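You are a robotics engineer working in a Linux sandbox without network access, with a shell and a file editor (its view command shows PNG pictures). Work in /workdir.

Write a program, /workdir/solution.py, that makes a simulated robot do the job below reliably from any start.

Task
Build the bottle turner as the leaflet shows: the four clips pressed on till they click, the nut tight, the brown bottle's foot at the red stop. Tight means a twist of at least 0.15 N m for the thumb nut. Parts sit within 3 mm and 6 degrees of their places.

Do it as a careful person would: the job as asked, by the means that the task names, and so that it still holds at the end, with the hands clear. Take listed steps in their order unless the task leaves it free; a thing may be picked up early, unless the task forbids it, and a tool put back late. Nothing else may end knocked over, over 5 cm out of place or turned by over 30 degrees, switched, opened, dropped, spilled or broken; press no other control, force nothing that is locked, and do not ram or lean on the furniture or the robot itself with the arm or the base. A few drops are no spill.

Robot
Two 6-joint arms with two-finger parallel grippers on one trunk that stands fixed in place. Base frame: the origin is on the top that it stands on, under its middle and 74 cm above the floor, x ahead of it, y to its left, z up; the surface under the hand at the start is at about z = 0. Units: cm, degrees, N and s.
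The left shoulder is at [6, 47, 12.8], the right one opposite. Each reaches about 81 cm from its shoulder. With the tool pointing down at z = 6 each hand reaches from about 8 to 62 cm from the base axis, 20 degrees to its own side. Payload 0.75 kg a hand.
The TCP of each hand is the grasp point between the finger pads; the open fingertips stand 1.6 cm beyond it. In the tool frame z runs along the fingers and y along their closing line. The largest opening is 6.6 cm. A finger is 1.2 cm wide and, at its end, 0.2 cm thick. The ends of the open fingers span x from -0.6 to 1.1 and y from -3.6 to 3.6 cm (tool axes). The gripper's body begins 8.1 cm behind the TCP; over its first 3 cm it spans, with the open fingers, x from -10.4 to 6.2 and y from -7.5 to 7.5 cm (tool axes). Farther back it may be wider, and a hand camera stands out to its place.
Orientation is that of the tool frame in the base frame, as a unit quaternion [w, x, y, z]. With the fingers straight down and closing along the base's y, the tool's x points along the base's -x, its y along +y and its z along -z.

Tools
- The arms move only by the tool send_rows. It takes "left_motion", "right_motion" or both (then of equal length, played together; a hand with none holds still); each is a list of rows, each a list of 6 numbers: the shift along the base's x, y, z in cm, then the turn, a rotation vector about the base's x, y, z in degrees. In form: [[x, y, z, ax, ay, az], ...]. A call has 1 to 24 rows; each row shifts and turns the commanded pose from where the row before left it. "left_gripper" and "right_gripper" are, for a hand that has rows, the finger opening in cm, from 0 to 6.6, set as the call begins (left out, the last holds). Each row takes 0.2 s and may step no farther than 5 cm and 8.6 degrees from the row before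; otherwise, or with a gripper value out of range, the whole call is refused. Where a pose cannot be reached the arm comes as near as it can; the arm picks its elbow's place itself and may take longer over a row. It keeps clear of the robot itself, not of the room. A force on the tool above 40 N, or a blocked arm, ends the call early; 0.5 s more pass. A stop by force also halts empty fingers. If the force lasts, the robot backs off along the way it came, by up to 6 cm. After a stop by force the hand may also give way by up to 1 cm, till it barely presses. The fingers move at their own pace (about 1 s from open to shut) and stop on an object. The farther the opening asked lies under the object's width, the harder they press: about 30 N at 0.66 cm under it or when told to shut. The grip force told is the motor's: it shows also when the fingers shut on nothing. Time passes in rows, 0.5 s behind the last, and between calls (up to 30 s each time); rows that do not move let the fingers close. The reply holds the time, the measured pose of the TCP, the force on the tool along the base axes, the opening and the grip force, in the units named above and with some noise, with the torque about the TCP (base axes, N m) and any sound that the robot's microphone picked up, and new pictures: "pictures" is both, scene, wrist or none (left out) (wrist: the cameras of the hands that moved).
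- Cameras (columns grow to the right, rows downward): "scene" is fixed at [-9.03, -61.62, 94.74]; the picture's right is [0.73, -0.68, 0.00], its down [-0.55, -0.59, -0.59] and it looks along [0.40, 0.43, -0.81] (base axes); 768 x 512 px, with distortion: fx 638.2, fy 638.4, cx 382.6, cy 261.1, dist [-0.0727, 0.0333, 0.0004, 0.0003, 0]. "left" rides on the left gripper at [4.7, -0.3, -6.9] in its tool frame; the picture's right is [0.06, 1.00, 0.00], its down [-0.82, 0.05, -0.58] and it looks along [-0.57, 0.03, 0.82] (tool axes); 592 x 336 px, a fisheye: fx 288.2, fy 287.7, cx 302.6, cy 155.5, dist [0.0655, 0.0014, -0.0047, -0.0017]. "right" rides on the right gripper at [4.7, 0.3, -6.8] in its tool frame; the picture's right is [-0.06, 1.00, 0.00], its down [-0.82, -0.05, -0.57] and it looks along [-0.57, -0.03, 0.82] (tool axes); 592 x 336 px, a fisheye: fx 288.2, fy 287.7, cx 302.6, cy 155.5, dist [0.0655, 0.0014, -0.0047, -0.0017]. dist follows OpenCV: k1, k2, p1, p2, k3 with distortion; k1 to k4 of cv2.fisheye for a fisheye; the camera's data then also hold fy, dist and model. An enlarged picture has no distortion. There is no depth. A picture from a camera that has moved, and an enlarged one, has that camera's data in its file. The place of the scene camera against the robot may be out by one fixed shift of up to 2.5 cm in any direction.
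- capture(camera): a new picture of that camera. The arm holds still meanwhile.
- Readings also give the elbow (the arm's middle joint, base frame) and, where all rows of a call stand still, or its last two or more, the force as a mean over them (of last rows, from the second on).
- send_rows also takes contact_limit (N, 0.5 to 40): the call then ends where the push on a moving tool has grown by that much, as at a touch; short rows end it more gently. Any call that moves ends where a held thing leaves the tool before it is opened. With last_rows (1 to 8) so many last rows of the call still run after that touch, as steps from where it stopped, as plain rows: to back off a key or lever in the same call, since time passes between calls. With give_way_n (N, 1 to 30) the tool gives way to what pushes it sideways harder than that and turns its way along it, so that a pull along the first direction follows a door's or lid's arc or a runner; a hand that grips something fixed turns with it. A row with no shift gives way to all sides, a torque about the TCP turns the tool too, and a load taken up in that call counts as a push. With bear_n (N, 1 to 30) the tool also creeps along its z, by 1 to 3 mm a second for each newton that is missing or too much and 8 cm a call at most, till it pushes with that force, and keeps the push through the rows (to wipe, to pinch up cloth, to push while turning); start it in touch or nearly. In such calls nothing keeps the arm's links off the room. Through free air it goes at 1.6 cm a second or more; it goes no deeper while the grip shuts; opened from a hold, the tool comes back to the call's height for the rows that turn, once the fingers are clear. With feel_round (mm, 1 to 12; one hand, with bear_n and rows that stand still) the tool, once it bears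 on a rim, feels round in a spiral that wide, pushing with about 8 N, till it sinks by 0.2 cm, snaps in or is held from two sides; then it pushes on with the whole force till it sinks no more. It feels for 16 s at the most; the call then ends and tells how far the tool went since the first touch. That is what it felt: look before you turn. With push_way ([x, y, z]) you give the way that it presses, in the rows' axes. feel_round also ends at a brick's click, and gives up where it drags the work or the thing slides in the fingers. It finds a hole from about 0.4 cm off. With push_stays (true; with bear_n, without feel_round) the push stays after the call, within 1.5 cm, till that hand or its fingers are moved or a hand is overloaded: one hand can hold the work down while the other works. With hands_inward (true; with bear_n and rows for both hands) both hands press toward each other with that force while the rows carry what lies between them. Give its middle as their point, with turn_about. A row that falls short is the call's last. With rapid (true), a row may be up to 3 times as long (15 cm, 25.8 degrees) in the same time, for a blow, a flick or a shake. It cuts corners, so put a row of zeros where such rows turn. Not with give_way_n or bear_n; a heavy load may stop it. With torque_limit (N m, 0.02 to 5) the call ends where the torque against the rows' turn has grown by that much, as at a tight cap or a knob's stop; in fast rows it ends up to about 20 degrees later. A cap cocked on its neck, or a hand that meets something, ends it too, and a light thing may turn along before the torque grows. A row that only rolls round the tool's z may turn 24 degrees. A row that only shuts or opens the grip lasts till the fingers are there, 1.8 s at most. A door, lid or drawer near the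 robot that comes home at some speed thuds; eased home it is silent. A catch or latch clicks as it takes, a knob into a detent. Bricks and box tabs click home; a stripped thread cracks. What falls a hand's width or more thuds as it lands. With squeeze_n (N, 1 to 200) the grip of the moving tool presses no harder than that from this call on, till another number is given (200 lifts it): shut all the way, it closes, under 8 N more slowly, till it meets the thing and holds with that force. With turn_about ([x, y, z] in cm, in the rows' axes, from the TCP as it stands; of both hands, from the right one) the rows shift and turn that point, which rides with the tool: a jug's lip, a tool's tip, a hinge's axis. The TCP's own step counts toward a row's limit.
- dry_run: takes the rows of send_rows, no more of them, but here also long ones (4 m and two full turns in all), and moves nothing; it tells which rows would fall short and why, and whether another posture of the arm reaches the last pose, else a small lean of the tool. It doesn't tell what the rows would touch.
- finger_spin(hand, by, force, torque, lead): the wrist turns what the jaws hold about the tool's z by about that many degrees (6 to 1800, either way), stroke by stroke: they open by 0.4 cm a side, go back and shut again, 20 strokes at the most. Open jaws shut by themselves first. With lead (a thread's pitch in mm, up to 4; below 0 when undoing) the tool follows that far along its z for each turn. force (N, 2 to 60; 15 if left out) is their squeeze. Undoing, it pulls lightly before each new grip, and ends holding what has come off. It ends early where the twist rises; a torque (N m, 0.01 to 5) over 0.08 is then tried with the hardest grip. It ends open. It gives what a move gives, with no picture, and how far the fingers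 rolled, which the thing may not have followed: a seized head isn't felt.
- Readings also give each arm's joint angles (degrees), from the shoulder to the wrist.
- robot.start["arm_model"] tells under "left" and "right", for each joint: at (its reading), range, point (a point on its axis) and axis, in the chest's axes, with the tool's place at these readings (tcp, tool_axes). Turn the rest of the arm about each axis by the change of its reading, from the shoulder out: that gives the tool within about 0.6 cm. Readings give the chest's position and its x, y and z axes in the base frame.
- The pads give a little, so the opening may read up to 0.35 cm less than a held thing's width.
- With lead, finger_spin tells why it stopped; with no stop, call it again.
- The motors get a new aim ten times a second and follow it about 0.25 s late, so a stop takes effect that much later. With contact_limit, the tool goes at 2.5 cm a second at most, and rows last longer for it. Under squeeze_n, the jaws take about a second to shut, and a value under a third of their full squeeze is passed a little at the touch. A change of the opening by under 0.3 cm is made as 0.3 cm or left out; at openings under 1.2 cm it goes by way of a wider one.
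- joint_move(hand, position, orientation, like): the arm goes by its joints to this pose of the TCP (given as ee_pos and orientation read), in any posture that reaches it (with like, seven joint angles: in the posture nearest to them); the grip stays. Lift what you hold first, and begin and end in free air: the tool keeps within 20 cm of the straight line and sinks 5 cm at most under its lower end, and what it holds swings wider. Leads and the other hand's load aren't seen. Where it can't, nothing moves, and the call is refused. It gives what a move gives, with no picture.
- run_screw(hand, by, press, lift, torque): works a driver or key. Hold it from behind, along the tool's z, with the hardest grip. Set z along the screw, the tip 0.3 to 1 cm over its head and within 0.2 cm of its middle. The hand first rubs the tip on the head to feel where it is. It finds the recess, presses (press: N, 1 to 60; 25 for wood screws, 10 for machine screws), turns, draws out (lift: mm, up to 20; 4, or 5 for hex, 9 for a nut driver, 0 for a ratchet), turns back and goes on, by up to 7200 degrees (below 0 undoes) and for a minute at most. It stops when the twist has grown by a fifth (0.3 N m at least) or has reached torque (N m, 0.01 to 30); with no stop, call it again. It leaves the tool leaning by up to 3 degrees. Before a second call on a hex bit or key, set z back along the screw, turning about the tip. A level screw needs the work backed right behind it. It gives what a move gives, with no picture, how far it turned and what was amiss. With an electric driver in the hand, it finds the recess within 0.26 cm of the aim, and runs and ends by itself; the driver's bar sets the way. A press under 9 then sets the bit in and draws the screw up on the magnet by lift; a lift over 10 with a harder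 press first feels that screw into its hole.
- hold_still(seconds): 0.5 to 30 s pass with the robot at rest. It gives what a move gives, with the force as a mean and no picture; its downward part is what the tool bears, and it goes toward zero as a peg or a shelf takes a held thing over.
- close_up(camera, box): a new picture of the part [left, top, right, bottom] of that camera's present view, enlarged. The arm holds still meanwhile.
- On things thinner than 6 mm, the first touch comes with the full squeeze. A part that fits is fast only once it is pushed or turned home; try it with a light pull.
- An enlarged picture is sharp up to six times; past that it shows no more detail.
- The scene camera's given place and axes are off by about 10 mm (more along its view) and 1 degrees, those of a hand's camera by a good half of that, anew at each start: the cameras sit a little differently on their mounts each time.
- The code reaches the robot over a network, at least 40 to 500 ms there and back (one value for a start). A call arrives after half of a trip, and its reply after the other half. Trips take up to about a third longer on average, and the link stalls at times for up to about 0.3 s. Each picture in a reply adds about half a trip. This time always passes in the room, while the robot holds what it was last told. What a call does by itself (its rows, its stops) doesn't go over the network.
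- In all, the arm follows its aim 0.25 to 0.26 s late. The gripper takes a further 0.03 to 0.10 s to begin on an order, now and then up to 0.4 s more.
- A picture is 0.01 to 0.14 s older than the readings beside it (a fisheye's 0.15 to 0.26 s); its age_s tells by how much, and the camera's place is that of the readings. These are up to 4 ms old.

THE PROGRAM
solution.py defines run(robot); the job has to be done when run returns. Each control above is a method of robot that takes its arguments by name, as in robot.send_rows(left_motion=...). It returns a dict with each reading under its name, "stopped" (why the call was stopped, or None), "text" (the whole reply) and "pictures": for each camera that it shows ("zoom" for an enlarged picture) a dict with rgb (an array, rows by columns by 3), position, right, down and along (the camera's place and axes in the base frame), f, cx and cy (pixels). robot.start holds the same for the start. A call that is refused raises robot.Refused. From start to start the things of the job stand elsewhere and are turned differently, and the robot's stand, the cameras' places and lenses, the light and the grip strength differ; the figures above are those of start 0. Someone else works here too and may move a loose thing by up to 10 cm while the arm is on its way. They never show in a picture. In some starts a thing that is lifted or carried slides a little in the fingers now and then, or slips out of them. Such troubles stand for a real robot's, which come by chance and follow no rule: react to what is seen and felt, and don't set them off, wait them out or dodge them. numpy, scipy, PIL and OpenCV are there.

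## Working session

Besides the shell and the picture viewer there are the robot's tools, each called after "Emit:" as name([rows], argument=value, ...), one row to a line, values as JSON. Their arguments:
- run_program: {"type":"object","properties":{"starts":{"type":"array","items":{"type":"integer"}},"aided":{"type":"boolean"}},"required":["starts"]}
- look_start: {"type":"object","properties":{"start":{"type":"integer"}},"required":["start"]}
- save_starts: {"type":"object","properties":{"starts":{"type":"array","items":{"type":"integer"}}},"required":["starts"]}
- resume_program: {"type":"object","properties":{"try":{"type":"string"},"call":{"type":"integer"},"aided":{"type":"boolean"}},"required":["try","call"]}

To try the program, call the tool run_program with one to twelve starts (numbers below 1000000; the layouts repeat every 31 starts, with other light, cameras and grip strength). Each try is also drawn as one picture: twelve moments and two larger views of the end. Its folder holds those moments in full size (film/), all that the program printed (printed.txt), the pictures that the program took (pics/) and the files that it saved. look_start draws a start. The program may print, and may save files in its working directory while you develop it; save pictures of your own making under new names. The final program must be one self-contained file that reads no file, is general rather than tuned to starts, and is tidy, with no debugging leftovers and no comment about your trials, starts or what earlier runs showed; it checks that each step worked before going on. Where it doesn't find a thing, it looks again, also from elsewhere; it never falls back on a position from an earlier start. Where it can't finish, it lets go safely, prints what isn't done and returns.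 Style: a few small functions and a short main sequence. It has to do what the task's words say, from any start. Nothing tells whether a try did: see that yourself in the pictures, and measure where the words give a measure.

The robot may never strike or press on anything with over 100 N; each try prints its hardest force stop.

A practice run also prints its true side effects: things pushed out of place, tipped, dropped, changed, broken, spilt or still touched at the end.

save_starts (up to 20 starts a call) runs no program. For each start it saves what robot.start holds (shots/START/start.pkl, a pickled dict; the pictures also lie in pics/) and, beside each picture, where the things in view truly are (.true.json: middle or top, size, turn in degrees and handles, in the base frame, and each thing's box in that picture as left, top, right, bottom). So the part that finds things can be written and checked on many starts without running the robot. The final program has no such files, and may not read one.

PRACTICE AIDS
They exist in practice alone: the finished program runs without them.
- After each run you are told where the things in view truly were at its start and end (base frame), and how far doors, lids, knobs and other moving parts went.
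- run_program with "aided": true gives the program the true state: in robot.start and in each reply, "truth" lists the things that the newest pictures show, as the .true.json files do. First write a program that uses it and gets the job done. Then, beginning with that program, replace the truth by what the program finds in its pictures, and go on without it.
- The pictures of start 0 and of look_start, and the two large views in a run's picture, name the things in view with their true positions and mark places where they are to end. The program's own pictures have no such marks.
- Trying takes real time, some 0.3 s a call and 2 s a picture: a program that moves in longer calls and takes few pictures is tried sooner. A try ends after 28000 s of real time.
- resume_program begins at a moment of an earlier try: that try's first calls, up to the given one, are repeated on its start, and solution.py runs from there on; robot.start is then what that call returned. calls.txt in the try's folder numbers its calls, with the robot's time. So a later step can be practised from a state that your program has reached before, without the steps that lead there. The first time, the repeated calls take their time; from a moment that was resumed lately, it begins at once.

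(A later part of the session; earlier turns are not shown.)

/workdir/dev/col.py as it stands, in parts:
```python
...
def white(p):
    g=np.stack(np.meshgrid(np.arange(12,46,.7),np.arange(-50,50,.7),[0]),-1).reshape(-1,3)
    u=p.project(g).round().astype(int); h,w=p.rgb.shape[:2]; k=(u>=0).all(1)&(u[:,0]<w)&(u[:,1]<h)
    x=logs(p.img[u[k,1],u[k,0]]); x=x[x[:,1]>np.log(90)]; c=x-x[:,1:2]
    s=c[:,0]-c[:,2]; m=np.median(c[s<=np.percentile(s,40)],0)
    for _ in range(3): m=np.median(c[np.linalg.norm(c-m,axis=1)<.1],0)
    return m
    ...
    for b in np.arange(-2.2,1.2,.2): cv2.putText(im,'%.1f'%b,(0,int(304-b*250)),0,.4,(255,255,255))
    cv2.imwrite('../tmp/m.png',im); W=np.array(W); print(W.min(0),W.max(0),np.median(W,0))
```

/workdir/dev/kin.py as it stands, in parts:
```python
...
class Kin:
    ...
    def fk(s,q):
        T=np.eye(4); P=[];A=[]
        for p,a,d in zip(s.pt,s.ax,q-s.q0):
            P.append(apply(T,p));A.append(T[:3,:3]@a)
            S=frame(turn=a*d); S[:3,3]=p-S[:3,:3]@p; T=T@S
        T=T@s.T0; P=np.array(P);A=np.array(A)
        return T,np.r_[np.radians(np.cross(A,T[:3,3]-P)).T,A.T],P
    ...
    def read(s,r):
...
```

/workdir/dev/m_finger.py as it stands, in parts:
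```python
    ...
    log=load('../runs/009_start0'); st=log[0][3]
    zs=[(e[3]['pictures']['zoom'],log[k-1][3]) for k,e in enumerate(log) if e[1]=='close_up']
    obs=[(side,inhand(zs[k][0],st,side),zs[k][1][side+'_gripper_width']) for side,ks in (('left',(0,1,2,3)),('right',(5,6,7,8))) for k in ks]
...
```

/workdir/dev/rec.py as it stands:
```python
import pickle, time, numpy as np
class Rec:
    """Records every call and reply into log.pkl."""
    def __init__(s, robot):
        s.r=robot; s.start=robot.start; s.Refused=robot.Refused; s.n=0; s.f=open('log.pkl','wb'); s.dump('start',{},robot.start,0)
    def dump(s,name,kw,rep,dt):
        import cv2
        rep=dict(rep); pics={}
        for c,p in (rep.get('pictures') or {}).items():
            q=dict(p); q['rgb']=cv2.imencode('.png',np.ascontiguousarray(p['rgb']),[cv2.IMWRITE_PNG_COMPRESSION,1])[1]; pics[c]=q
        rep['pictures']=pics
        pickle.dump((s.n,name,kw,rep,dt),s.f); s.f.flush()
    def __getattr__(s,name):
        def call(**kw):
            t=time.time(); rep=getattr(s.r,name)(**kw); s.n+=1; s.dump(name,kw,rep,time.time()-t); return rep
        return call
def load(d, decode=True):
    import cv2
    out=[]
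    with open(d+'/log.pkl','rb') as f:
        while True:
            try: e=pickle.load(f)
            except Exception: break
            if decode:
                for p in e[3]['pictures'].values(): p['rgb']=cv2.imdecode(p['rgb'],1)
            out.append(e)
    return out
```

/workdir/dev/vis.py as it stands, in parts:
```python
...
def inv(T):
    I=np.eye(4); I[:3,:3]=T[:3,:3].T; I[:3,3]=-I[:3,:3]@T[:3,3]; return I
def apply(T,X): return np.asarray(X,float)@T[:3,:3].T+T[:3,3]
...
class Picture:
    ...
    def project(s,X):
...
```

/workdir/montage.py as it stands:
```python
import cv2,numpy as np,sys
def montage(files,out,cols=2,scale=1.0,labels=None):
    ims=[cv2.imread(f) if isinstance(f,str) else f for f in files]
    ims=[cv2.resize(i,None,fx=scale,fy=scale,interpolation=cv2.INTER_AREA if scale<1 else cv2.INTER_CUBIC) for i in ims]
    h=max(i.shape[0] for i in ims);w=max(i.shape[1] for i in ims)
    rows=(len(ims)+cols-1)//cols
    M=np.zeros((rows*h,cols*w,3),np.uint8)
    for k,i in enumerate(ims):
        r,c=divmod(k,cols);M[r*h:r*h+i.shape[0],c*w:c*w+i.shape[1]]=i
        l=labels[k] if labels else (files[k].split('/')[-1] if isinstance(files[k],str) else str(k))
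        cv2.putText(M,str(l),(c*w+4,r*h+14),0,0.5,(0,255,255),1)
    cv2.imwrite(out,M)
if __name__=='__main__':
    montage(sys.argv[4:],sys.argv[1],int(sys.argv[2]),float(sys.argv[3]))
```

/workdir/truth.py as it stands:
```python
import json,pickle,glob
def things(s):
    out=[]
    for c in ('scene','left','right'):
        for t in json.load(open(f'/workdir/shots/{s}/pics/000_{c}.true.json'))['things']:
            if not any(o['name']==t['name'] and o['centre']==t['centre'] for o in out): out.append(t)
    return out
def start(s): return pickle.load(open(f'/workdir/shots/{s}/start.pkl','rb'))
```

Emit:
run_program(starts=[0], aided=true)

```text
start 0: the program ran to its end; ended at 100 s after 86 calls; force stops 0; side effects: none; picture: runs/010_start0/film.png
truly, at the start (base frame, cm): turner base middle [36.8, -5.3, 2.3], turned -107.0 degrees; bearing block middle [26.9, 39.8, 2.5], turned -71.0 degrees; bearing block middle [30.4, 29.8, 2.5], turned -123.0 degrees; bearing block middle [19.7, 9.9, 2.5], turned -57.0 degrees; bearing block middle [29.7, 16.4, 2.5], turned -88.0 degrees; roller middle [41.4, 28.9, 2.3], turned -85.0 degrees; roller middle [47.8, 29.5, 2.3], turned -85.0 degrees; small brown bottle middle [51.8, -45.1, 3.7], turned -122.0 degrees; stop peg middle [33.5, -28.7, 4.7], turned 99.0 degrees; hopper post middle [34.6, -35.3, 7.2], turned -81.0 degrees; hopper arm middle [26.0, -39.0, 0.6], turned -164.0 degrees; sand hopper middle [35.9, -43.0, 3.7], turned 99.0 degrees; catch pan middle [18.9, -27.0, 1.5], turned -78.0 degrees; bearing clip middle [17.1, 37.3, 0.7], turned -64.0 degrees; bearing clip middle [23.5, 31.6, 0.7], turned -100.0 degrees; bearing clip middle [17.1, 14.8, 0.7], turned -121.0 degrees
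truly, at the end (base frame, cm): turner base middle [36.8, -5.3, 2.3], turned -107.0 degrees; bearing block middle [26.9, 39.8, 2.5], turned -71.0 degrees; bearing block middle [30.4, 29.8, 2.5], turned -123.0 degrees; bearing block middle [19.7, 9.9, 2.5], turned -57.0 degrees; bearing block middle [29.7, 16.4, 2.5], turned -88.0 degrees; roller middle [41.4, 28.9, 2.3], turned -85.0 degrees; roller middle [47.8, 29.5, 2.3], turned -85.0 degrees; small brown bottle middle [51.8, -45.1, 3.7], turned -122.0 degrees; stop peg middle [33.5, -28.7, 4.7], turned 99.0 degrees; hopper post middle [34.6, -35.3, 7.2], turned -81.0 degrees; hopper arm middle [26.0, -39.0, 0.6], turned -164.0 degrees; sand hopper middle [35.9, -43.0, 3.7], turned 99.0 degrees; catch pan middle [18.9, -27.0, 1.5], turned -78.0 degrees; bearing clip middle [17.1, 37.3, 0.7], turned -64.0 degrees; bearing clip middle [23.5, 31.6, 0.7], turned -100.0 degrees; bearing clip middle [17.1, 14.8, 0.7], turned -121.0 degrees
[0, 0, 592, 336] (592, 592, 3) 154.2 330.5 261.1
[60, 0, 540, 336] (592, 592, 3) 246.1 301.0 276.1
[100, 0, 500, 336] (592, 592, 3) 322.5 301.1 272.8
[0, 0, 592, 336] (592, 592, 3) 154.2 330.5 261.1
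[60, 0, 540, 336] (592, 592, 3) 246.1 301.0 276.1
[100, 0, 500, 336] (592, 592, 3) 322.5 301.1 272.8
52.91851592063904
```

```bash
cd /workdir; F=$(ls runs/010_start0/pics/*zoom.png); echo $F | wc -w; python3 montage.py tmp/m.png 3 0.7 $(echo $F | cut -d' ' -f1-6); python3 montage.py tmp/m2.png 4 0.65 $(echo $F | cut -d' ' -f7-22)
```

```text
23
```

View /workdir/tmp/m.png

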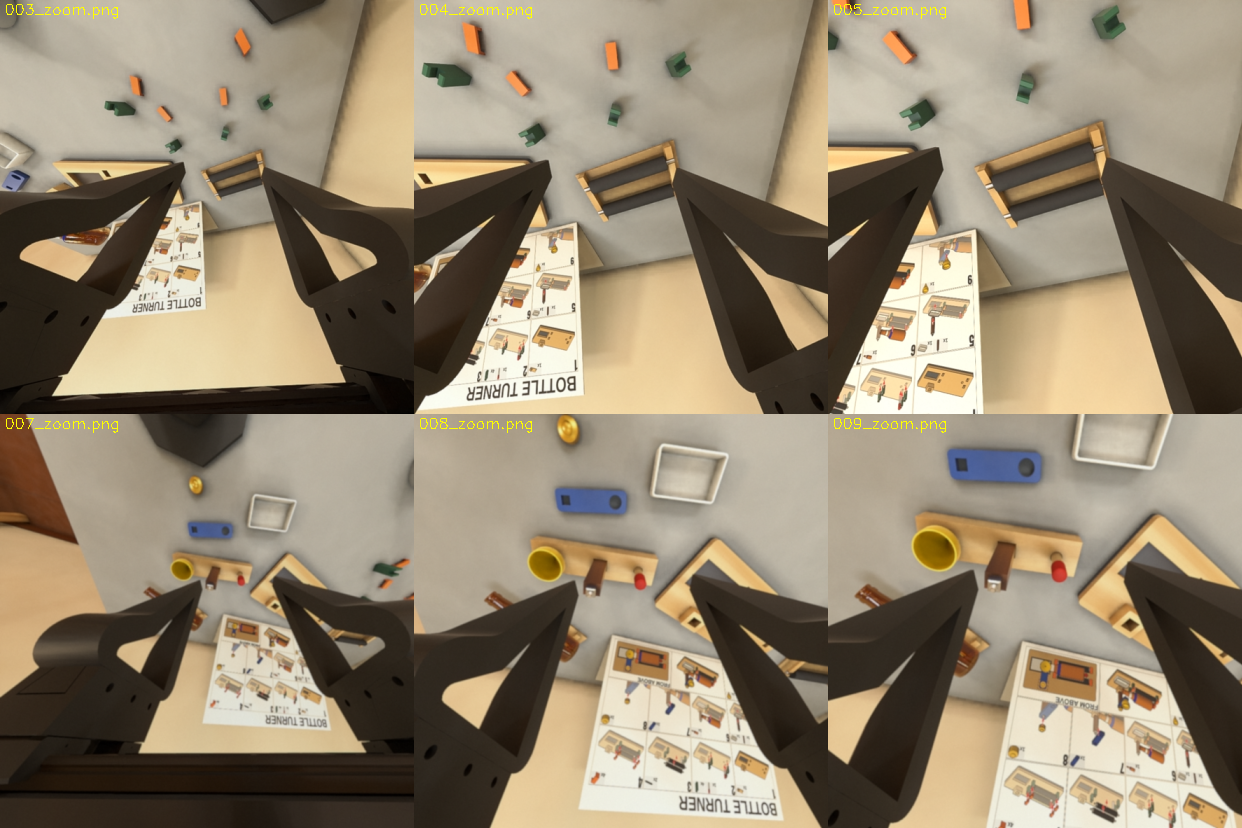

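View /workdir/tmp/m2.png

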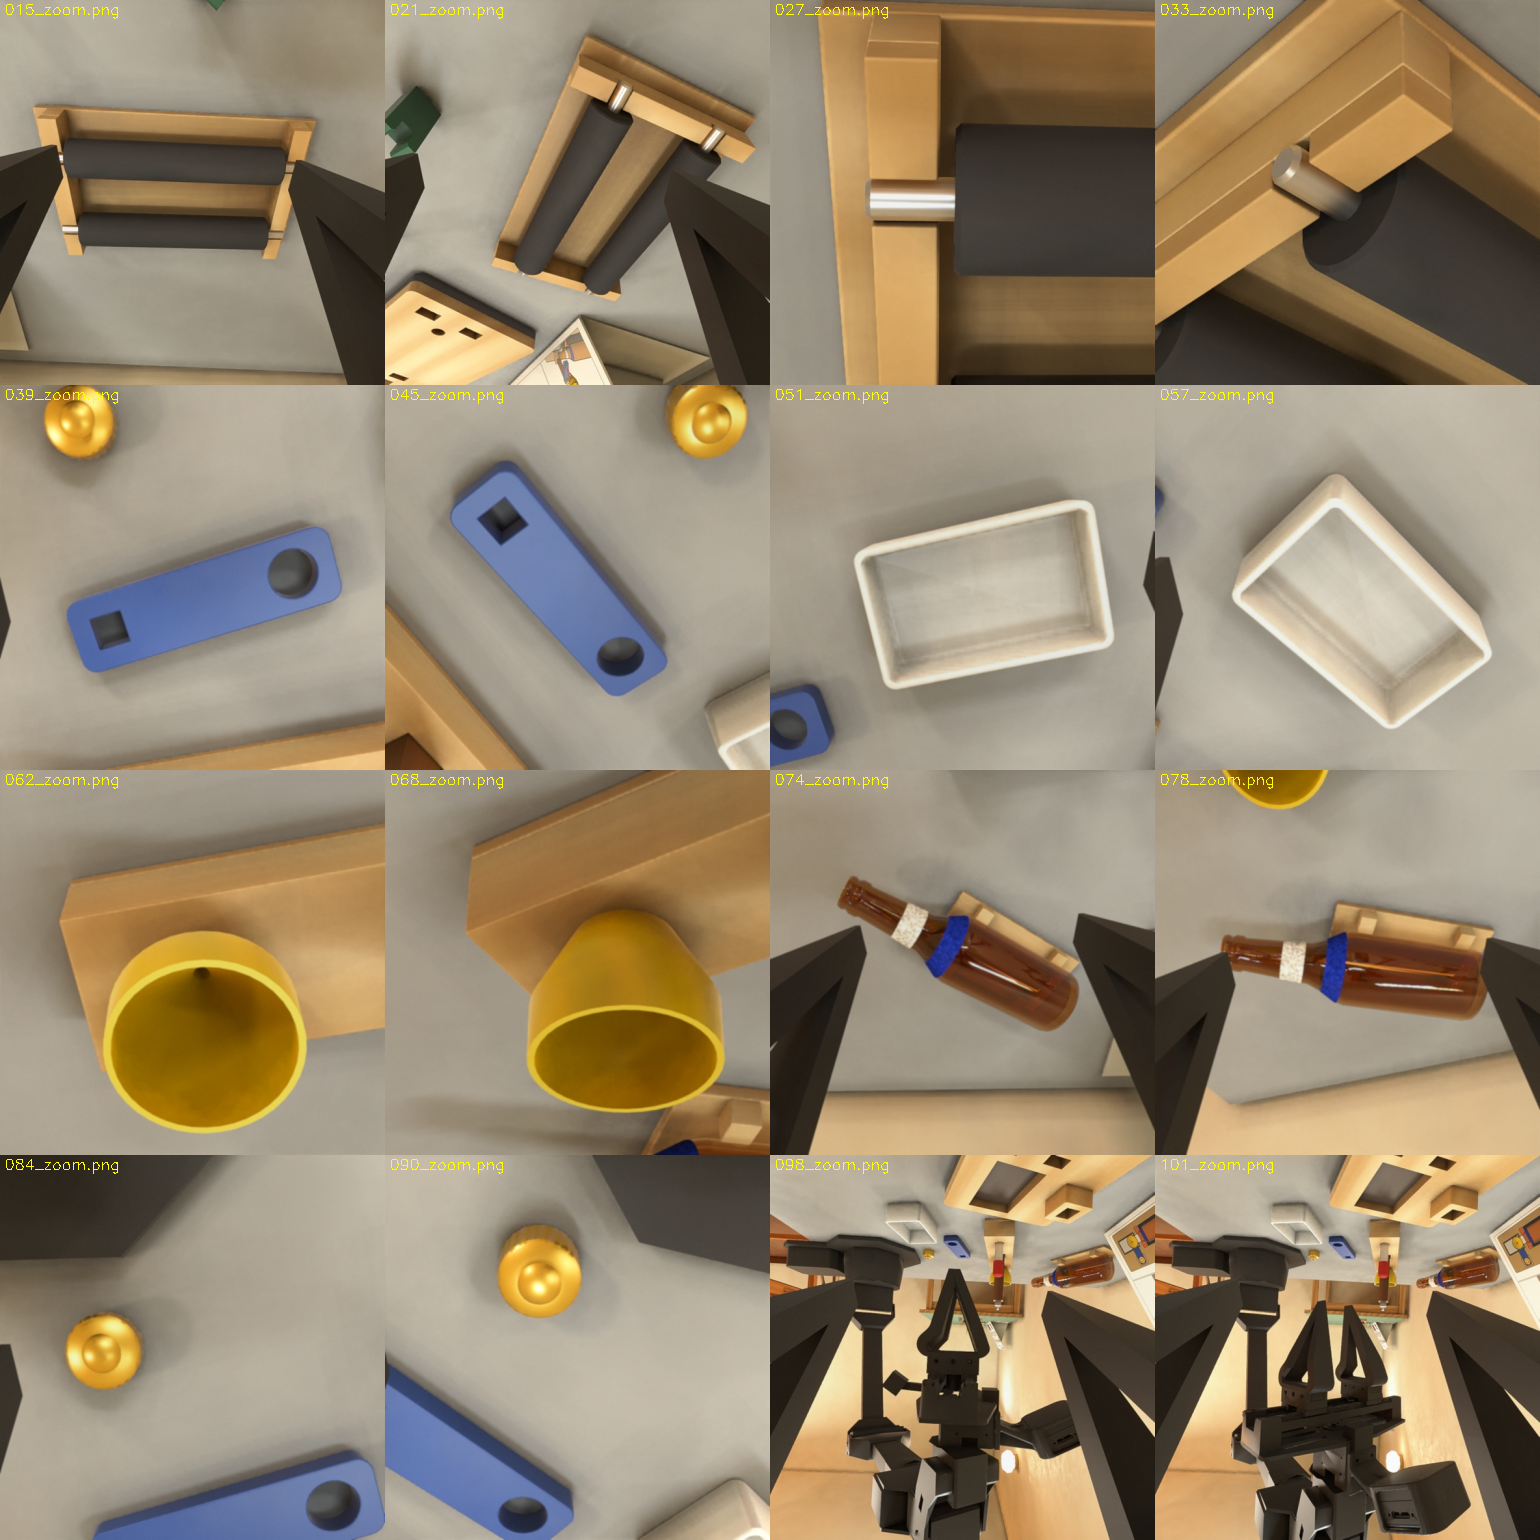

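```bash
cd /workdir/dev; cat > g.py <<'E'
from kin import *
from rec import load
log=load('../runs/010_start0'); st=log[0][3]; K=Kin(st,'right')
zs=[(e[3]['pictures']['zoom'],log[k-1][3]) for k,e in enumerate(log) if e[1]=='close_up'][-3:]
out=[]
for (p,r),ax in ((zs[0],0),(zs[2],1)):
    P=Picture(p); T=K.fk(K.read(r)[0])[0]
    a,z=np.meshgrid(np.arange(-13,13,1/28),np.arange(-20,4,1/28)); X=np.zeros(a.shape+(3,)); X[...,ax]=a; X[...,2]=z
    u=P.project(apply(T,X)).astype(np.float32); im=cv2.remap(P.rgb[:,:,::-1],u[...,0],u[...,1],cv2.INTER_CUBIC); im=((im/255)**.55*255).astype(np.uint8)
    for v in range(-12,13,2): cv2.line(im,((v+13)*28,0),((v+13)*28,700),(0,255,0),1); cv2.putText(im,str(v),((v+13)*28+2,660),0,.4,(0,0,255))
    for v in range(-20,4,2): cv2.line(im,(0,(v+20)*28),(730,(v+20)*28),(0,255,0),1); cv2.putText(im,str(v),(0,(v+20)*28+12),0,.4,(0,0,255))
    out.append(im); print(apply(inv(T),P.T[:3,3]))
cv2.imwrite('../tmp/m.png',np.hstack(out))
E
python3 g.py
```

```text
[-0.27682948 23.51609257 -5.01396398]
[-24.77546109   0.64641149  -3.34658094]
```

View /workdir/tmp/m.png

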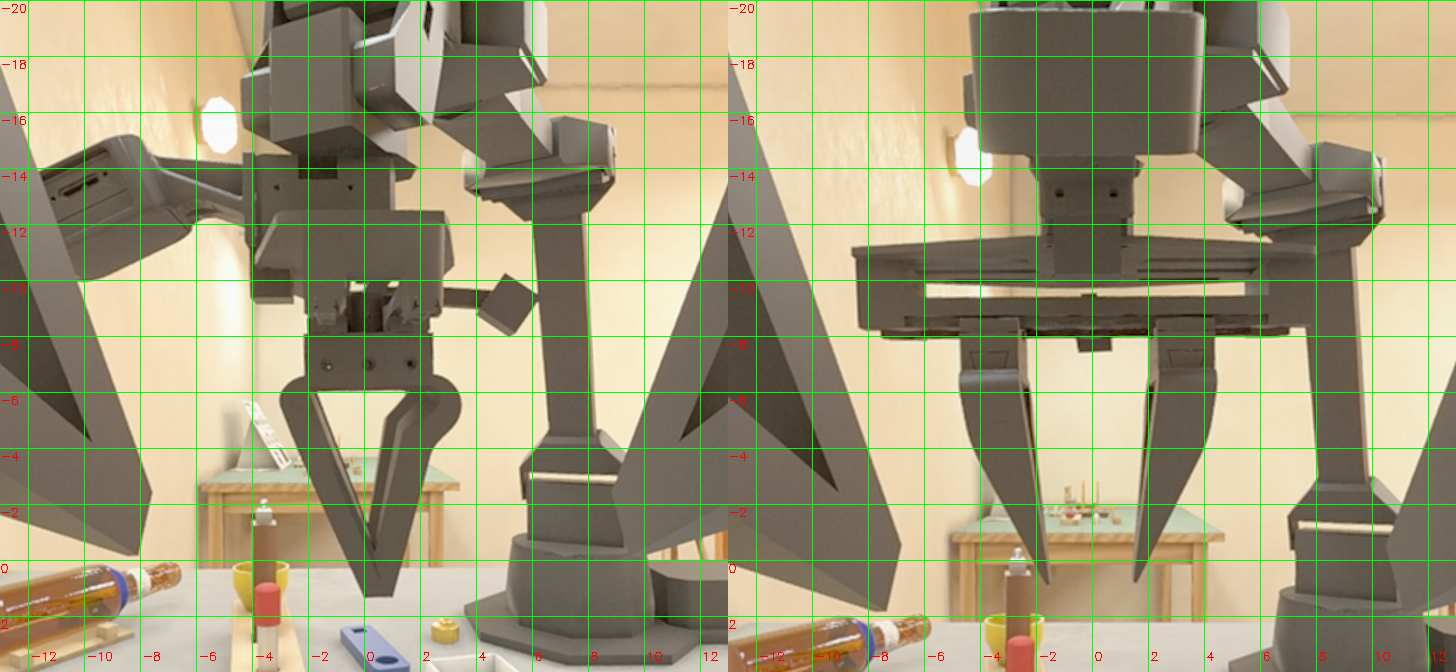

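```bash
mkdir -p /workdir/src; cd /workdir
cat > src/a_geometry.py <<'E'
import cv2
import numpy as np
from scipy.spatial.transform import Rotation

# ---------------------------------------------------------------- geometry (cm, degrees)


def unit(v):
    v = np.asarray(v, float)
    return v / np.maximum(np.linalg.norm(v, axis=-1, keepdims=True), 1e-12)


def frame(shift=(0, 0, 0), turn=(0, 0, 0)):
    pose = np.eye(4)
    pose[:3, :3] = cv2.Rodrigues(np.radians(np.asarray(turn, float)))[0]
    pose[:3, 3] = shift
    return pose


def from_axes(axes, origin):
    u, _, v = np.linalg.svd(np.transpose(axes))
    pose = frame(origin)
    pose[:3, :3] = u @ v
    return pose


def inv(pose):
    back = np.eye(4)
    back[:3, :3] = pose[:3, :3].T
    back[:3, 3] = -pose[:3, :3].T @ pose[:3, 3]
    return back


def apply(pose, points):
    return np.asarray(points, float) @ pose[:3, :3].T + pose[:3, 3]


def gap(a, b):
    """The shift and turn, in the outer axes, that take pose a to pose b."""
    turn = Rotation.from_matrix(b[:3, :3] @ a[:3, :3].T).as_rotvec(degrees=True)
    return np.r_[b[:3, 3] - a[:3, 3], turn]


def moved(pose, shift=(0, 0, 0), turn=(0, 0, 0)):
    """The pose shifted, and turned about its own origin, in the outer axes."""
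    new = frame(turn=turn) @ pose
    new[:3, 3] = pose[:3, 3] + shift
    return new


def spread(pose, pivot, shift, turn):
    """Covariance, in the axes of pose, of errors that are given in the frame pivot."""
    link = inv(pose) @ pivot
    carry = np.kron(np.eye(2), link[:3, :3])
    carry[:3, 3:] = np.radians(np.cross(link[:3, 3], link[:3, :3].T).T)
    sigmas = np.r_[np.broadcast_to(shift, 3), np.broadcast_to(turn, 3)]
    return carry @ np.diag(sigmas ** 2) @ carry.T


def rect(width, depth, z, x=0, y=0, radius=0):
    angles = np.linspace(0, np.pi / 2, 5 if radius else 1)
    return np.array([[x + a * (width / 2 - radius) + radius * np.cos(t),
                      y + b * (depth / 2 - radius) + radius * np.sin(t), z]
                     for k, (a, b) in enumerate([(1, 1), (-1, 1), (-1, -1), (1, -1)])
                     for t in angles + k * np.pi / 2])


def circle(diameter, z, x=0, y=0):
    t = np.arange(32) * np.pi / 16
    return np.c_[x + diameter / 2 * np.cos(t), y + diameter / 2 * np.sin(t), np.full(32, z)]


def loft(colour, rings, pose=np.eye(4)):
    """A stack of convex rings as (colour, edges, solids); an edge is two ends and two face normals."""
    ring = apply(pose, rings)
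    ahead = np.roll(ring, -1, 1)
    side = unit(np.cross(ahead[1:] - ring[:-1], ring[1:] - ahead[:-1]))
    axis = np.tile(unit(np.cross(ring[0], ahead[0]).sum(0)), (1, ring.shape[1], 1))
    faces = np.concatenate([-axis, side, axis])
    around = np.stack([ring, ahead, faces[:-1], faces[1:]], 2)
    along = np.stack([ring[:-1], ring[1:], side, np.roll(side, 1, 1)], 2)
    solids = []
    for k, normals in enumerate(side):
        normals = np.r_[normals, axis[0, :1], -axis[0, :1]]
        solids.append((normals, (normals @ np.r_[ring[k], ring[k + 1]].T).max(1)))
    return colour, np.r_[around.reshape(-1, 4, 3), along.reshape(-1, 4, 3)], solids


def rim(colour, ring, hole=True):
    """The border of an upward face, with the colour outside it (a hole) or inside it."""
    ahead = np.roll(ring, -1, 0)
    up = np.tile([0.0, 0.0, 1.0], (len(ring), 1))
    away = unit(np.cross(up, ahead - ring)) * (1 if hole else -1)
    return colour, np.stack([ring, ahead, up, away], 1), []


class Shape:
    """Convex solids, and points along their edges."""

    def __init__(self, step, *pieces):
        self.solids = [solid for piece in pieces for solid in piece[2]]
        edges = np.concatenate([piece[1] for piece in pieces])
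        owner = np.concatenate([np.full(len(piece[1]), k) for k, piece in enumerate(pieces)])
        length = np.linalg.norm(edges[:, 1] - edges[:, 0], axis=1)
        count = np.maximum(np.round(length / step), 1).astype(int)
        part = np.concatenate([(np.arange(n) + 0.5) / n for n in count])
        start, end, one, two = np.repeat(edges, count, 0).transpose(1, 0, 2)
        owner = np.repeat(owner, count)
        points = start + part[:, None] * (end - start)
        is_rim = np.array([not piece[2] for piece in pieces])[owner]
        keep = is_rim | (self.distance(points + 0.01 * one) > 1e-4) & (self.distance(points + 0.01 * two) > 1e-4)
        self.points, self.way, self.one, self.two = points[keep], unit(end - start)[keep], one[keep], two[keep]
        self.is_rim = is_rim[keep]
        self.length = np.repeat(length / count, count)[keep]
        self.colour = np.array([piece[0] for piece in pieces])[owner[keep]]

    def distance(self, points):
        return np.min([(points @ normals.T - limits).max(1) for normals, limits in self.solids], 0)

    def hides(self, eye, points, grow):
        hidden = np.zeros(len(points), bool)
        for normals, limits in self.solids:
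            rate = (points - eye) @ normals.T
            at = (limits + grow - normals @ eye) / np.where(rate == 0, 1e-12, rate)
            hidden |= np.where(rate < 0, at, 0).max(1, initial=0) < np.where(rate >= 0, at, 1).min(1, initial=1)
        return hidden
E
cat > src/b_vision.py <<'E'


# ---------------------------------------------------------------- fitting shapes to pictures


def ramp(x, low, high):
    return np.clip((x - low) / (high - low), 0, 1)


# How much a pixel looks like each material, from a = log red/green, b = log blue/green, v = log green.
COLOURS = {
    "green": lambda a, b, v: ramp(a, -0.03, -0.22) * ramp(b, 0.15, 0) * ramp(v, 5.45, 5.3),
    "orange": lambda a, b, v: ramp(a, 0.15, 0.45) * ramp(b, -0.25, -0.45),
    "red": lambda a, b, v: ramp(a, 0.5, 0.85) * ramp(b, -0.65, -0.45),
    "brown": lambda a, b, v: ramp(a + 0.25 * b, 0.15, 0.35),
    "blue": lambda a, b, v: ramp(b, 0.1, 0.3),
    "yellow": lambda a, b, v: ramp(b + 0.8 * a, -0.35, -0.7),
    "wood": lambda a, b, v: ramp(b, -0.1, -0.3) * ramp(a, -0.25, -0.15) * ramp(v, 3.8, 4.4),
    "lit wood": lambda a, b, v: 2.5 * v + 1.5 * ramp(b, -0.05, -0.25),
    "black": lambda a, b, v: ramp(v, 5.1, 4.3) * ramp(np.hypot(a - 0.05, b + 0.05), 0.6, 0.2),
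    "white": lambda a, b, v: 4 * v,
}


def sample(image, pixels):
    flat = pixels.reshape(len(pixels), -1, 2).astype(np.float32)
    values = cv2.remap(image, flat, None, cv2.INTER_LINEAR, borderMode=cv2.BORDER_REPLICATE)
    return values.reshape(pixels.shape[:-1] + image.shape[2:])


class Picture:
    """An enlarged (pinhole) picture, its camera's pose and its colour cast."""

    def __init__(self, data, pose, cast):
        self.image = cv2.GaussianBlur(np.asarray(data["rgb"], np.float32), (0, 0), 0.7)
        self.focal, self.centre, self.pose = data["f"], np.array([data["cx"], data["cy"]]), pose
        red, green, blue = cv2.split(np.log(self.image + 6))
        self.tints = red - green - np.float32(cast[0]), blue - green - np.float32(cast[1]), green
        self.maps = {}

    def likeness(self, colour, blur=0):
        if (colour, blur) not in self.maps:
            self.maps[colour, blur] = (cv2.GaussianBlur(self.likeness(colour), (0, 0), blur) if blur
                                       else COLOURS[colour](*self.tints).astype(np.float32))
        return self.maps[colour, blur]

    def project(self, points):
        local = apply(inv(self.pose), points)
        return local[..., :2] / np.maximum(local[..., 2:], 1e-3) * self.focal + self.centre

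    def shows(self, points, covers=()):
        """Which points lie in the picture and behind none of the (shape, pose) covers."""
        pixels = self.project(points)
        seen = (pixels > 4).all(1) & (pixels < np.array(self.image.shape[1::-1]) - 5).all(1)
        for shape, pose in covers:
            eye = apply(inv(pose), self.pose[:3, 3])
            seen[seen] = ~shape.hides(eye, apply(inv(pose), points[seen]), 0.08)
        return seen


class Outline:
    """A shape's visible outline: pixels, outward normals, and how the pixels follow the pose."""

    def __init__(self, picture, shape, pose, covers):
        eye = apply(inv(pose), picture.pose[:3, 3])
        sight = unit(eye - shape.points)
        one, two = (shape.one * sight).sum(1), (shape.two * sight).sum(1)
        i = np.flatnonzero(np.where(shape.is_rim, one > 0.1, one * two < 0) & (shape.colour != ""))
        i = i[picture.shows(apply(pose, shape.points[i]), covers)]
        i = i[~shape.hides(eye, shape.points[i], -0.01)]
        outward = np.cross(shape.way[i], sight[i])
        side = np.where(shape.is_rim[i, None], np.cross(shape.way[i], shape.one[i]), outward)
        outward *= np.sign((outward * side).sum(1) * (side * (shape.one + shape.two)[i]).sum(1))[:, None]
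        self.points, self.colour = shape.points[i], shape.colour[i]
        self.pixels = picture.project(apply(pose, self.points))
        steps = np.eye(6) * 1e-3
        self.motion = np.stack([picture.project(apply(pose @ frame(d[:3], d[3:]), self.points)) - self.pixels
                                for d in steps], -1) * 1e3
        along = (self.motion[..., :3] * shape.way[i, None]).sum(-1)
        self.normal = unit(along[:, ::-1] * [1, -1])
        self.normal *= np.sign(np.einsum("ni,nij,nj->n", self.normal, self.motion[..., :3], outward))[:, None]
        self.slope = np.einsum("ni,nij->nj", self.normal, self.motion)
        self.length = np.minimum(np.linalg.norm(along, axis=1) * shape.length[i], 12)

    def contrast(self, picture, pixels, width, blur=0):
        """The fall of the material's likeness across the outline, at pixels (points by trials by 2)."""
        fall = np.zeros(pixels.shape[:2])
        for colour in set(self.colour):
            k, image = self.colour == colour, picture.likeness(colour, blur)
            step = width * self.normal[k, None]
            fall[k] = sample(image, pixels[k] - step) - sample(image, pixels[k] + step)
        return np.clip(fall, -1, 1)

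    def offsets(self, picture, reach):
        """How far the picture's edges lie from the outline, and how clear they are."""
        steps = np.arange(-reach - 2, reach + 3)
        line = self.pixels[:, None] + steps[:, None] * self.normal[:, None]
        beside = 1.3 * self.normal[:, None, ::-1] * [1, -1]
        rgb = sum(sample(picture.image, line + k * beside) for k in (-1, 0, 1)) / 3
        steep = np.linalg.norm(rgb[:, 2:] - rgb[:, :-2], axis=2)
        peak = (steep[:, 1:-1] >= steep[:, 2:]) & (steep[:, 1:-1] >= steep[:, :-2]) & (steep[:, 1:-1] > 4)
        clear = peak * self.contrast(picture, line[:, 2:-2], 2.5).clip(0)
        best = (clear * np.exp(-(steps[2:-2] / reach) ** 2)).argmax(1)
        rows = np.arange(len(best))
        before, at, after = (steep[rows, best + k] for k in range(3))
        fine = 0.5 * (before - after) / np.minimum(before - 2 * at + after, -1e-6)
        return steps[best + 2] + fine.clip(-1, 1), ramp(clear[rows, best], 0.08, 0.35)


def likely_steps(picture, outline, cov):
    """A few pose changes within cov that put the outline on its material's borders."""
    random = np.random.default_rng(0)
    root = np.linalg.cholesky(cov)
    motion = outline.motion @ root
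    loose = np.sqrt((np.square(outline.slope @ root)).sum(1).mean())
    widest = max(2, np.linalg.norm(outline.pixels.std(0)) / 4)
    trials, jitter = np.zeros((1, 6)), 1.3
    while jitter * loose > 1.5 or len(trials) == 1:
        trials = np.r_[trials, trials[random.integers(len(trials), size=700)] + jitter * random.normal(size=(700, 6))]
        width = 2 ** round(np.log2(np.clip(jitter * loose / 3, 2, min(widest, 16))))
        pixels = outline.pixels[:, None] + (motion @ trials.T).transpose(0, 2, 1)
        score = outline.length @ outline.contrast(picture, pixels, width, width / 2) / outline.length.sum()
        trials = trials[np.argsort(0.004 * (trials ** 2).sum(1) - score)[:20]]
        jitter *= 0.55
    return trials[[0, 4, 19]] @ root.T


class Fit:
    """A shape's pose in a picture, its covariance, and the share of its outline that was found."""

    def __init__(self, picture, shape, guess, cov, covers=(), step=np.zeros(6)):
        self.pose, self.cov, self.share, self.seen = guess @ frame(step[:3], step[3:]), cov, 0.0, 0.0
        prior = np.linalg.inv(cov)
        for reach in (8, 5, 3, 3):
            outline = Outline(picture, shape, self.pose, covers)
            if len(outline.pixels) < 8:
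                return
            offset, clear = outline.offsets(picture, reach)
            drift = gap(np.eye(4), inv(guess) @ self.pose)
            weight = clear * outline.length / max(outline.length.sum(), 100) * 80
            step = np.zeros(6)
            for scale in np.maximum(reach * np.array([0.7, 0.35, 0.2, 0.1]), 0.6):
                pull = outline.slope.T * weight / (1 + ((offset - outline.slope @ step) / scale) ** 2)
                self.cov = np.linalg.inv(prior + pull @ outline.slope)
                step = self.cov @ (pull @ offset - prior @ drift)
            self.pose = self.pose @ frame(step[:3], step[3:])
        self.seen = outline.length.sum()
        self.share = (clear * (abs(offset - outline.slope @ step) < 1.5)) @ outline.length / self.seen
        self.surprise = np.sqrt(drift @ prior @ drift)


def fit(picture, shape, guess, cov, covers=()):
    """The best fit of the shape near the guessed pose."""
    outline = Outline(picture, shape, guess, covers)
    steps = likely_steps(picture, outline, cov) if len(outline.pixels) >= 8 else [np.zeros(6)]
    return max((Fit(picture, shape, guess, cov, covers, step) for step in steps), key=lambda found: found.share)
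E
cat > build.py <<'E'
import glob,sys
src=''.join(open(f).read() for f in sorted(glob.glob('/workdir/src/[a-z]_*.py')))
open('/workdir/dev/core.py','w').write(src)
E
python3 build.py; cd dev; python3 -c "import core"
```

```text
(no output)
```

```bash
cd /workdir; python3 - <<'E'
s=open('src/b_vision.py').read()
a=s.index("        outward = np.cross(shape.way[i], sight[i])"); b=s.index("        self.points, self.colour")
s=s[:a]+"        outward = shape.two[i] + shape.one[i] * ~shape.is_rim[i, None]\n"+s[b:]
open('src/b_vision.py','w').write(s)
E
python3 build.py; cd dev; cat > tools.py <<'E'
import sys; sys.path.insert(0,'/workdir')
import core, vis, numpy as np, cv2
from core import *
from rec import load
from montage import montage
from col import white
np.set_printoptions(precision=2,suppress=True,linewidth=200)
def tw(T): return gap(np.eye(4),T)
def campose(p): return from_axes([p['right'],p['down'],p['along']],p['position'])
def zooms(d):
    log=load(d); st=log[0][3]; cast={c:white(vis.Picture(st['pictures'][c]))[[0,2]] for c in ('left','right','scene')}
    out=[];last=st
    for n,name,kw,rep,dt in log:
        if 'left_ee_pos' in rep: last=rep
        if name=='close_up':
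            p=rep['pictures']['zoom']; P=Picture(p,campose(p),cast[kw['camera']]); P.data=p; P.side=kw['camera']; P.r=last; P.n=n; out.append(P)
    return st,out
def overlay(P,items,scale=1,crop=False):
    im=cv2.resize(np.ascontiguousarray(P.data['rgb'][:,:,::-1]),None,fx=scale,fy=scale,interpolation=cv2.INTER_CUBIC); allu=[]
    for it in items:
        o=Outline(P,it[0],it[1],it[2] if len(it)>2 else ())
        if not len(o.pixels): continue
        off,cl=o.offsets(P,3); allu.append(o.pixels)
        for p,f,c in zip(o.pixels,off,cl):
            col=(0,255,0) if c>.5 and abs(f)<1.5 else (255,0,255)
            cv2.circle(im,tuple(int(round(((v+.5)*scale-.5)*16)) for v in p),14,col,-1,cv2.LINE_AA,4)
    if crop and allu:
        u=np.concatenate(allu)*scale; c=(u.min(0)+u.max(0))/2; h=(u.max(0)-u.min(0)).max()/2*1.2+10
        im=cv2.warpAffine(im,np.array([[1,0,h-c[0]],[0,1,h-c[1]]])*crop/2/h,(crop,crop),flags=cv2.INTER_AREA)
    return im
def old(pieces):
    s=vis.Shape()
    for c,e,so in pieces: s.E.append(e); s.solids+=so; s.tags+=[(c,int(not so))]*len(e)
    return s
E
cat > m_parts.py <<'E'
from tools import *
import pickle
ALONG_X=frame(turn=(0,90,0))
def block(p):
    pr=lambda g:loft('green',[rect(1.4,1.1-p['s']/2,p['f'],0,g*(.55+p['s']/4)),rect(1.4,1.1-p['s']/2,5-p['h'],0,g*(.55+p['s']/4)),rect(1.4,1.1-p['s']/2-p['ci']-p['co'],5,0,g*(.55+p['s']/4+(p['ci']-p['co'])/2))])
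    return [loft('green',[rect(1.4-2*p['c'],2.2-2*p['c'],0),rect(1.4,2.2,p['ch']),rect(1.4,2.2,p['f'])]),pr(1),pr(-1)]
def clip(p):
    return [loft('orange',[rect(1.4,2.9,p['z']),rect(1.4,2.9,1.4-p['c']),rect(1.4-2*p['c'],2.9-2*p['c'],1.4)])]+[loft('orange',[rect(1.4,p['t'],0,0,g*(1.45-p['t']/2)),rect(1.4,p['t'],p['z'],0,g*(1.45-p['t']/2))]) for g in (1,-1)]
def post(p):
    return [loft('brown',[rect(2.2,1.8,p['b']),rect(2.2,1.8,p['z'])]),loft('',[rect(p['t'],p['t'],p['z']),rect(p['t'],p['t'],p['z1']),rect(p['t2'],p['t2'],p['z2'])]),loft('',[circle(p['d'],p['z2']),circle(p['d'],p['z3']),circle(p['d2'],13.4)])]
def peg(p): return [loft('',[circle(p['d'],p['b']),circle(p['d'],p['z'])]),loft('red',[circle(1.8,p['z']),circle(1.8,8.4-p['c']),circle(1.8-2*p['c'],8.4)])]
def roller(p): return [loft('black',[circle(2.8-2*p['c'],-p['l']),circle(2.8,p['c']-p['l']),circle(2.8,p['l']-p['c']),circle(2.8-2*p['c'],p['l'])],ALONG_X),loft('',[circle(p['d'],-9.1),circle(p['d'],9.1)],ALONG_X)]
def arm(p): return [loft('blue',[rect(3,10.7,0,radius=p['r']),rect(3,10.7,1.2,radius=p['r'])]),rim('blue',rect(p['s'],p['s'],1.2,0,p['y0'])),rim('blue',circle(p['d'],1.2,0,p['y1']))]
def pan(p): return [loft('',[rect(9,5.6,0,radius=p['r']),rect(9,5.6,3,radius=p['r'])]),rim('white',rect(9,5.6,3,radius=p['r']),False),rim('white',rect(9-2*p['t'],5.6-2*p['t'],3,radius=p['ri']))]
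def hopper(p): return [loft('yellow',[circle(p['d0'],p['z0']),circle(p['d1'],p['z1']),circle(5,p['z2']),circle(5,6.4)])]
def nut(p): return [loft('yellow',[circle(p['d'],0),circle(p['d'],p['h'])]),loft('yellow',[circle(p['d1'],p['h']),circle(p['d1']*.8,p['h']+(p['h1']-p['h'])*.6),circle(p['d1']*.3,p['h1'])])]
def bottle(p): return [loft('brown',[circle(p['d0'],-10),circle(5.8,p['x0']),circle(5.8,p['x1']),circle(p['d2'],p['x2']),circle(p['d3'],p['x3']),circle(p['d4'],p['x4']),circle(p['d5'],10)],ALONG_X)]
PAR=dict(block=dict(s=.9,f=3.85,h=.3,ci=.2,co=.15,c=.1,ch=.1),clip=dict(z=1.,c=.05,t=.35),post=dict(b=2.5,z=11,t=1.2,z1=11.9,t2=.9,z2=12.1,d=.6,z3=13.2,d2=.45),peg=dict(d=1.4,b=2.5,z=5.6,c=.15),
 roller=dict(l=7.5,c=.08,d=.8),arm=dict(r=.6,s=1.26,y0=-3.75,y1=3.75,d=2),pan=dict(r=.5,t=.25,ri=.25),hopper=dict(d0=2.4,z0=2,d1=2.6,z1=2.6,z2=5.2),nut=dict(d=2.6,h=1.4,d1=1.4,h1=2.),
 bottle=dict(d0=5,x0=-9.5,x1=1,d2=5,x2=2.5,d3=3.2,x3=4.5,d4=2.6,x4=6,d5=2.2))
def getobs():
    st,Z9=zooms('../runs/009_start0'); st,Z10=zooms('../runs/010_start0'); T=st['truth']
    get=lambda n,k=0,z=None:(lambda t:frame([*t['centre'][:2],t['centre'][2]-t['size'][2]/2 if z is None else z],[0,0,t['yaw']]))([t for t in T if t['name']==n][k])
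    return dict(block=[(P,get('bearing block',1)) for P in Z9[10:13]],clip=[(P,get('bearing clip',1)) for P in Z9[13:15]],post=[(P,get('hopper post')) for P in Z9[16:19]],peg=[(Z9[19],get('stop peg'))],
      roller=[(P,get('roller',0,2.3)) for P in Z10[6:10]],arm=[(P,get('hopper arm')) for P in Z10[10:12]],pan=[(P,get('catch pan')) for P in Z10[12:14]],hopper=[(P,get('sand hopper')) for P in Z10[14:16]],
      bottle=[(P,get('small brown bottle',0,3.7)) for P in Z10[16:18]],nut=[(P,frame([19.5,-42,0])) for P in Z10[18:20]])
if __name__=='__main__':
    import time
    O=getobs(); ims=[]; lab=[]; poses={}
    for k,obs in O.items():
        sh=Shape(.15,*globals()[k](PAR[k]))
        for j,(P,T) in enumerate(obs):
            t=time.time(); cov=spread(T,P.pose,.5,2.5)+spread(T,T,[1,1,.1] if k=='nut' else .1,.5)
            F=max((fit(P,sh,T@frame(turn=(0,0,a)),cov) for a in ((0,180) if k in('arm','bottle') else (0,))),key=lambda f:f.share)
            print(k,j,'share %.2f'%F.share,gap(T,F.pose),'%.2fs'%(time.time()-t)); ims.append(overlay(P,[(sh,F.pose)],1,300)); lab.append(f'{k}{j}'); poses[k,j]=F.pose
    montage(ims,'../tmp/m.png',5,1,lab); pickle.dump(poses,open('../tmp/poses.pkl','wb'))
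E
python3 m_parts.py
```

```text
block 0 share 0.89 [-0.55 -0.97  0.52 -2.04  0.58  0.1 ] 0.09s
block 1 share 0.85 [-0.41 -0.92  0.31 -1.84  0.58  0.09] 0.10s
block 2 share 0.73 [-0.4  -0.2   0.56 -1.4  -0.27  2.82] 0.10s
clip 0 share 0.99 [-0.36 -1.06  0.36 -1.75  3.48  0.13] 0.07s
clip 1 share 0.84 [-0.14 -1.01  0.11 -2.72 -3.2   1.17] 0.07s
post 0 share 0.88 [ 0.68  0.73  0.27  0.8  -0.5  -1.46] 0.09s
post 1 share 0.99 [ 0.61  0.4   0.63  0.39 -1.32 -1.92] 0.07s
post 2 share 1.00 [ 0.91  0.95  0.3   2.16 -1.51 -0.77] 0.07s
peg 0 share 1.00 [ 1.39  0.9  -0.42  1.2  -5.72  0.36] 0.07s
roller 0 share 0.98 [-0.04 -1.31  0.36 -2.48 -0.3  -0.61] 0.12s
roller 1 share 0.94 [-0.58 -0.94  0.69 -2.02  0.85 -0.42] 0.12s
roller 2 share 0.96 [-0.06 -0.92  0.06 -2.24 -0.49 -0.35] 0.08s
roller 3 share 0.75 [ 0.02  0.36 -0.11 -0.64 -0.   -0.14] 0.10s
arm 0 share 0.76 [  0.78   0.37  -0.79  -7.25  -2.88 178.18] 0.24s
arm 1 share 0.77 [  0.62   0.31  -0.74  -2.49  -2.4  178.49] 0.15s
pan 0 share 0.90 [ 0.47  0.97 -0.7   1.47 -0.55 -1.96] 0.11s
pan 1 share 0.89 [ 0.2   1.37 -0.3   1.76 -0.62 -1.86] 0.10s
hopper 0 share 0.76 [ 0.94  0.23  0.1  -0.14 -5.14  1.52] 0.06s
hopper 1 share 0.53 [ 0.05  1.31  0.08  0.7  -1.65  1.38] 0.06s
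bottle 0 share 0.42 [ 1.12 -0.21 -1.16  0.4  -0.88 -2.09] 0.17s
bottle 1 share 0.40 [ 1.98 -0.31 -1.21  1.89 -1.91 -1.51] 0.17s
nut 0 share 0.89 [ 0.26 -1.09 -1.51  0.31  1.29 -0.26] 0.04s
nut 1 share 0.61 [ 0.2  -0.76 -1.12 -1.52 -0.72 -0.57] 0.04s
```

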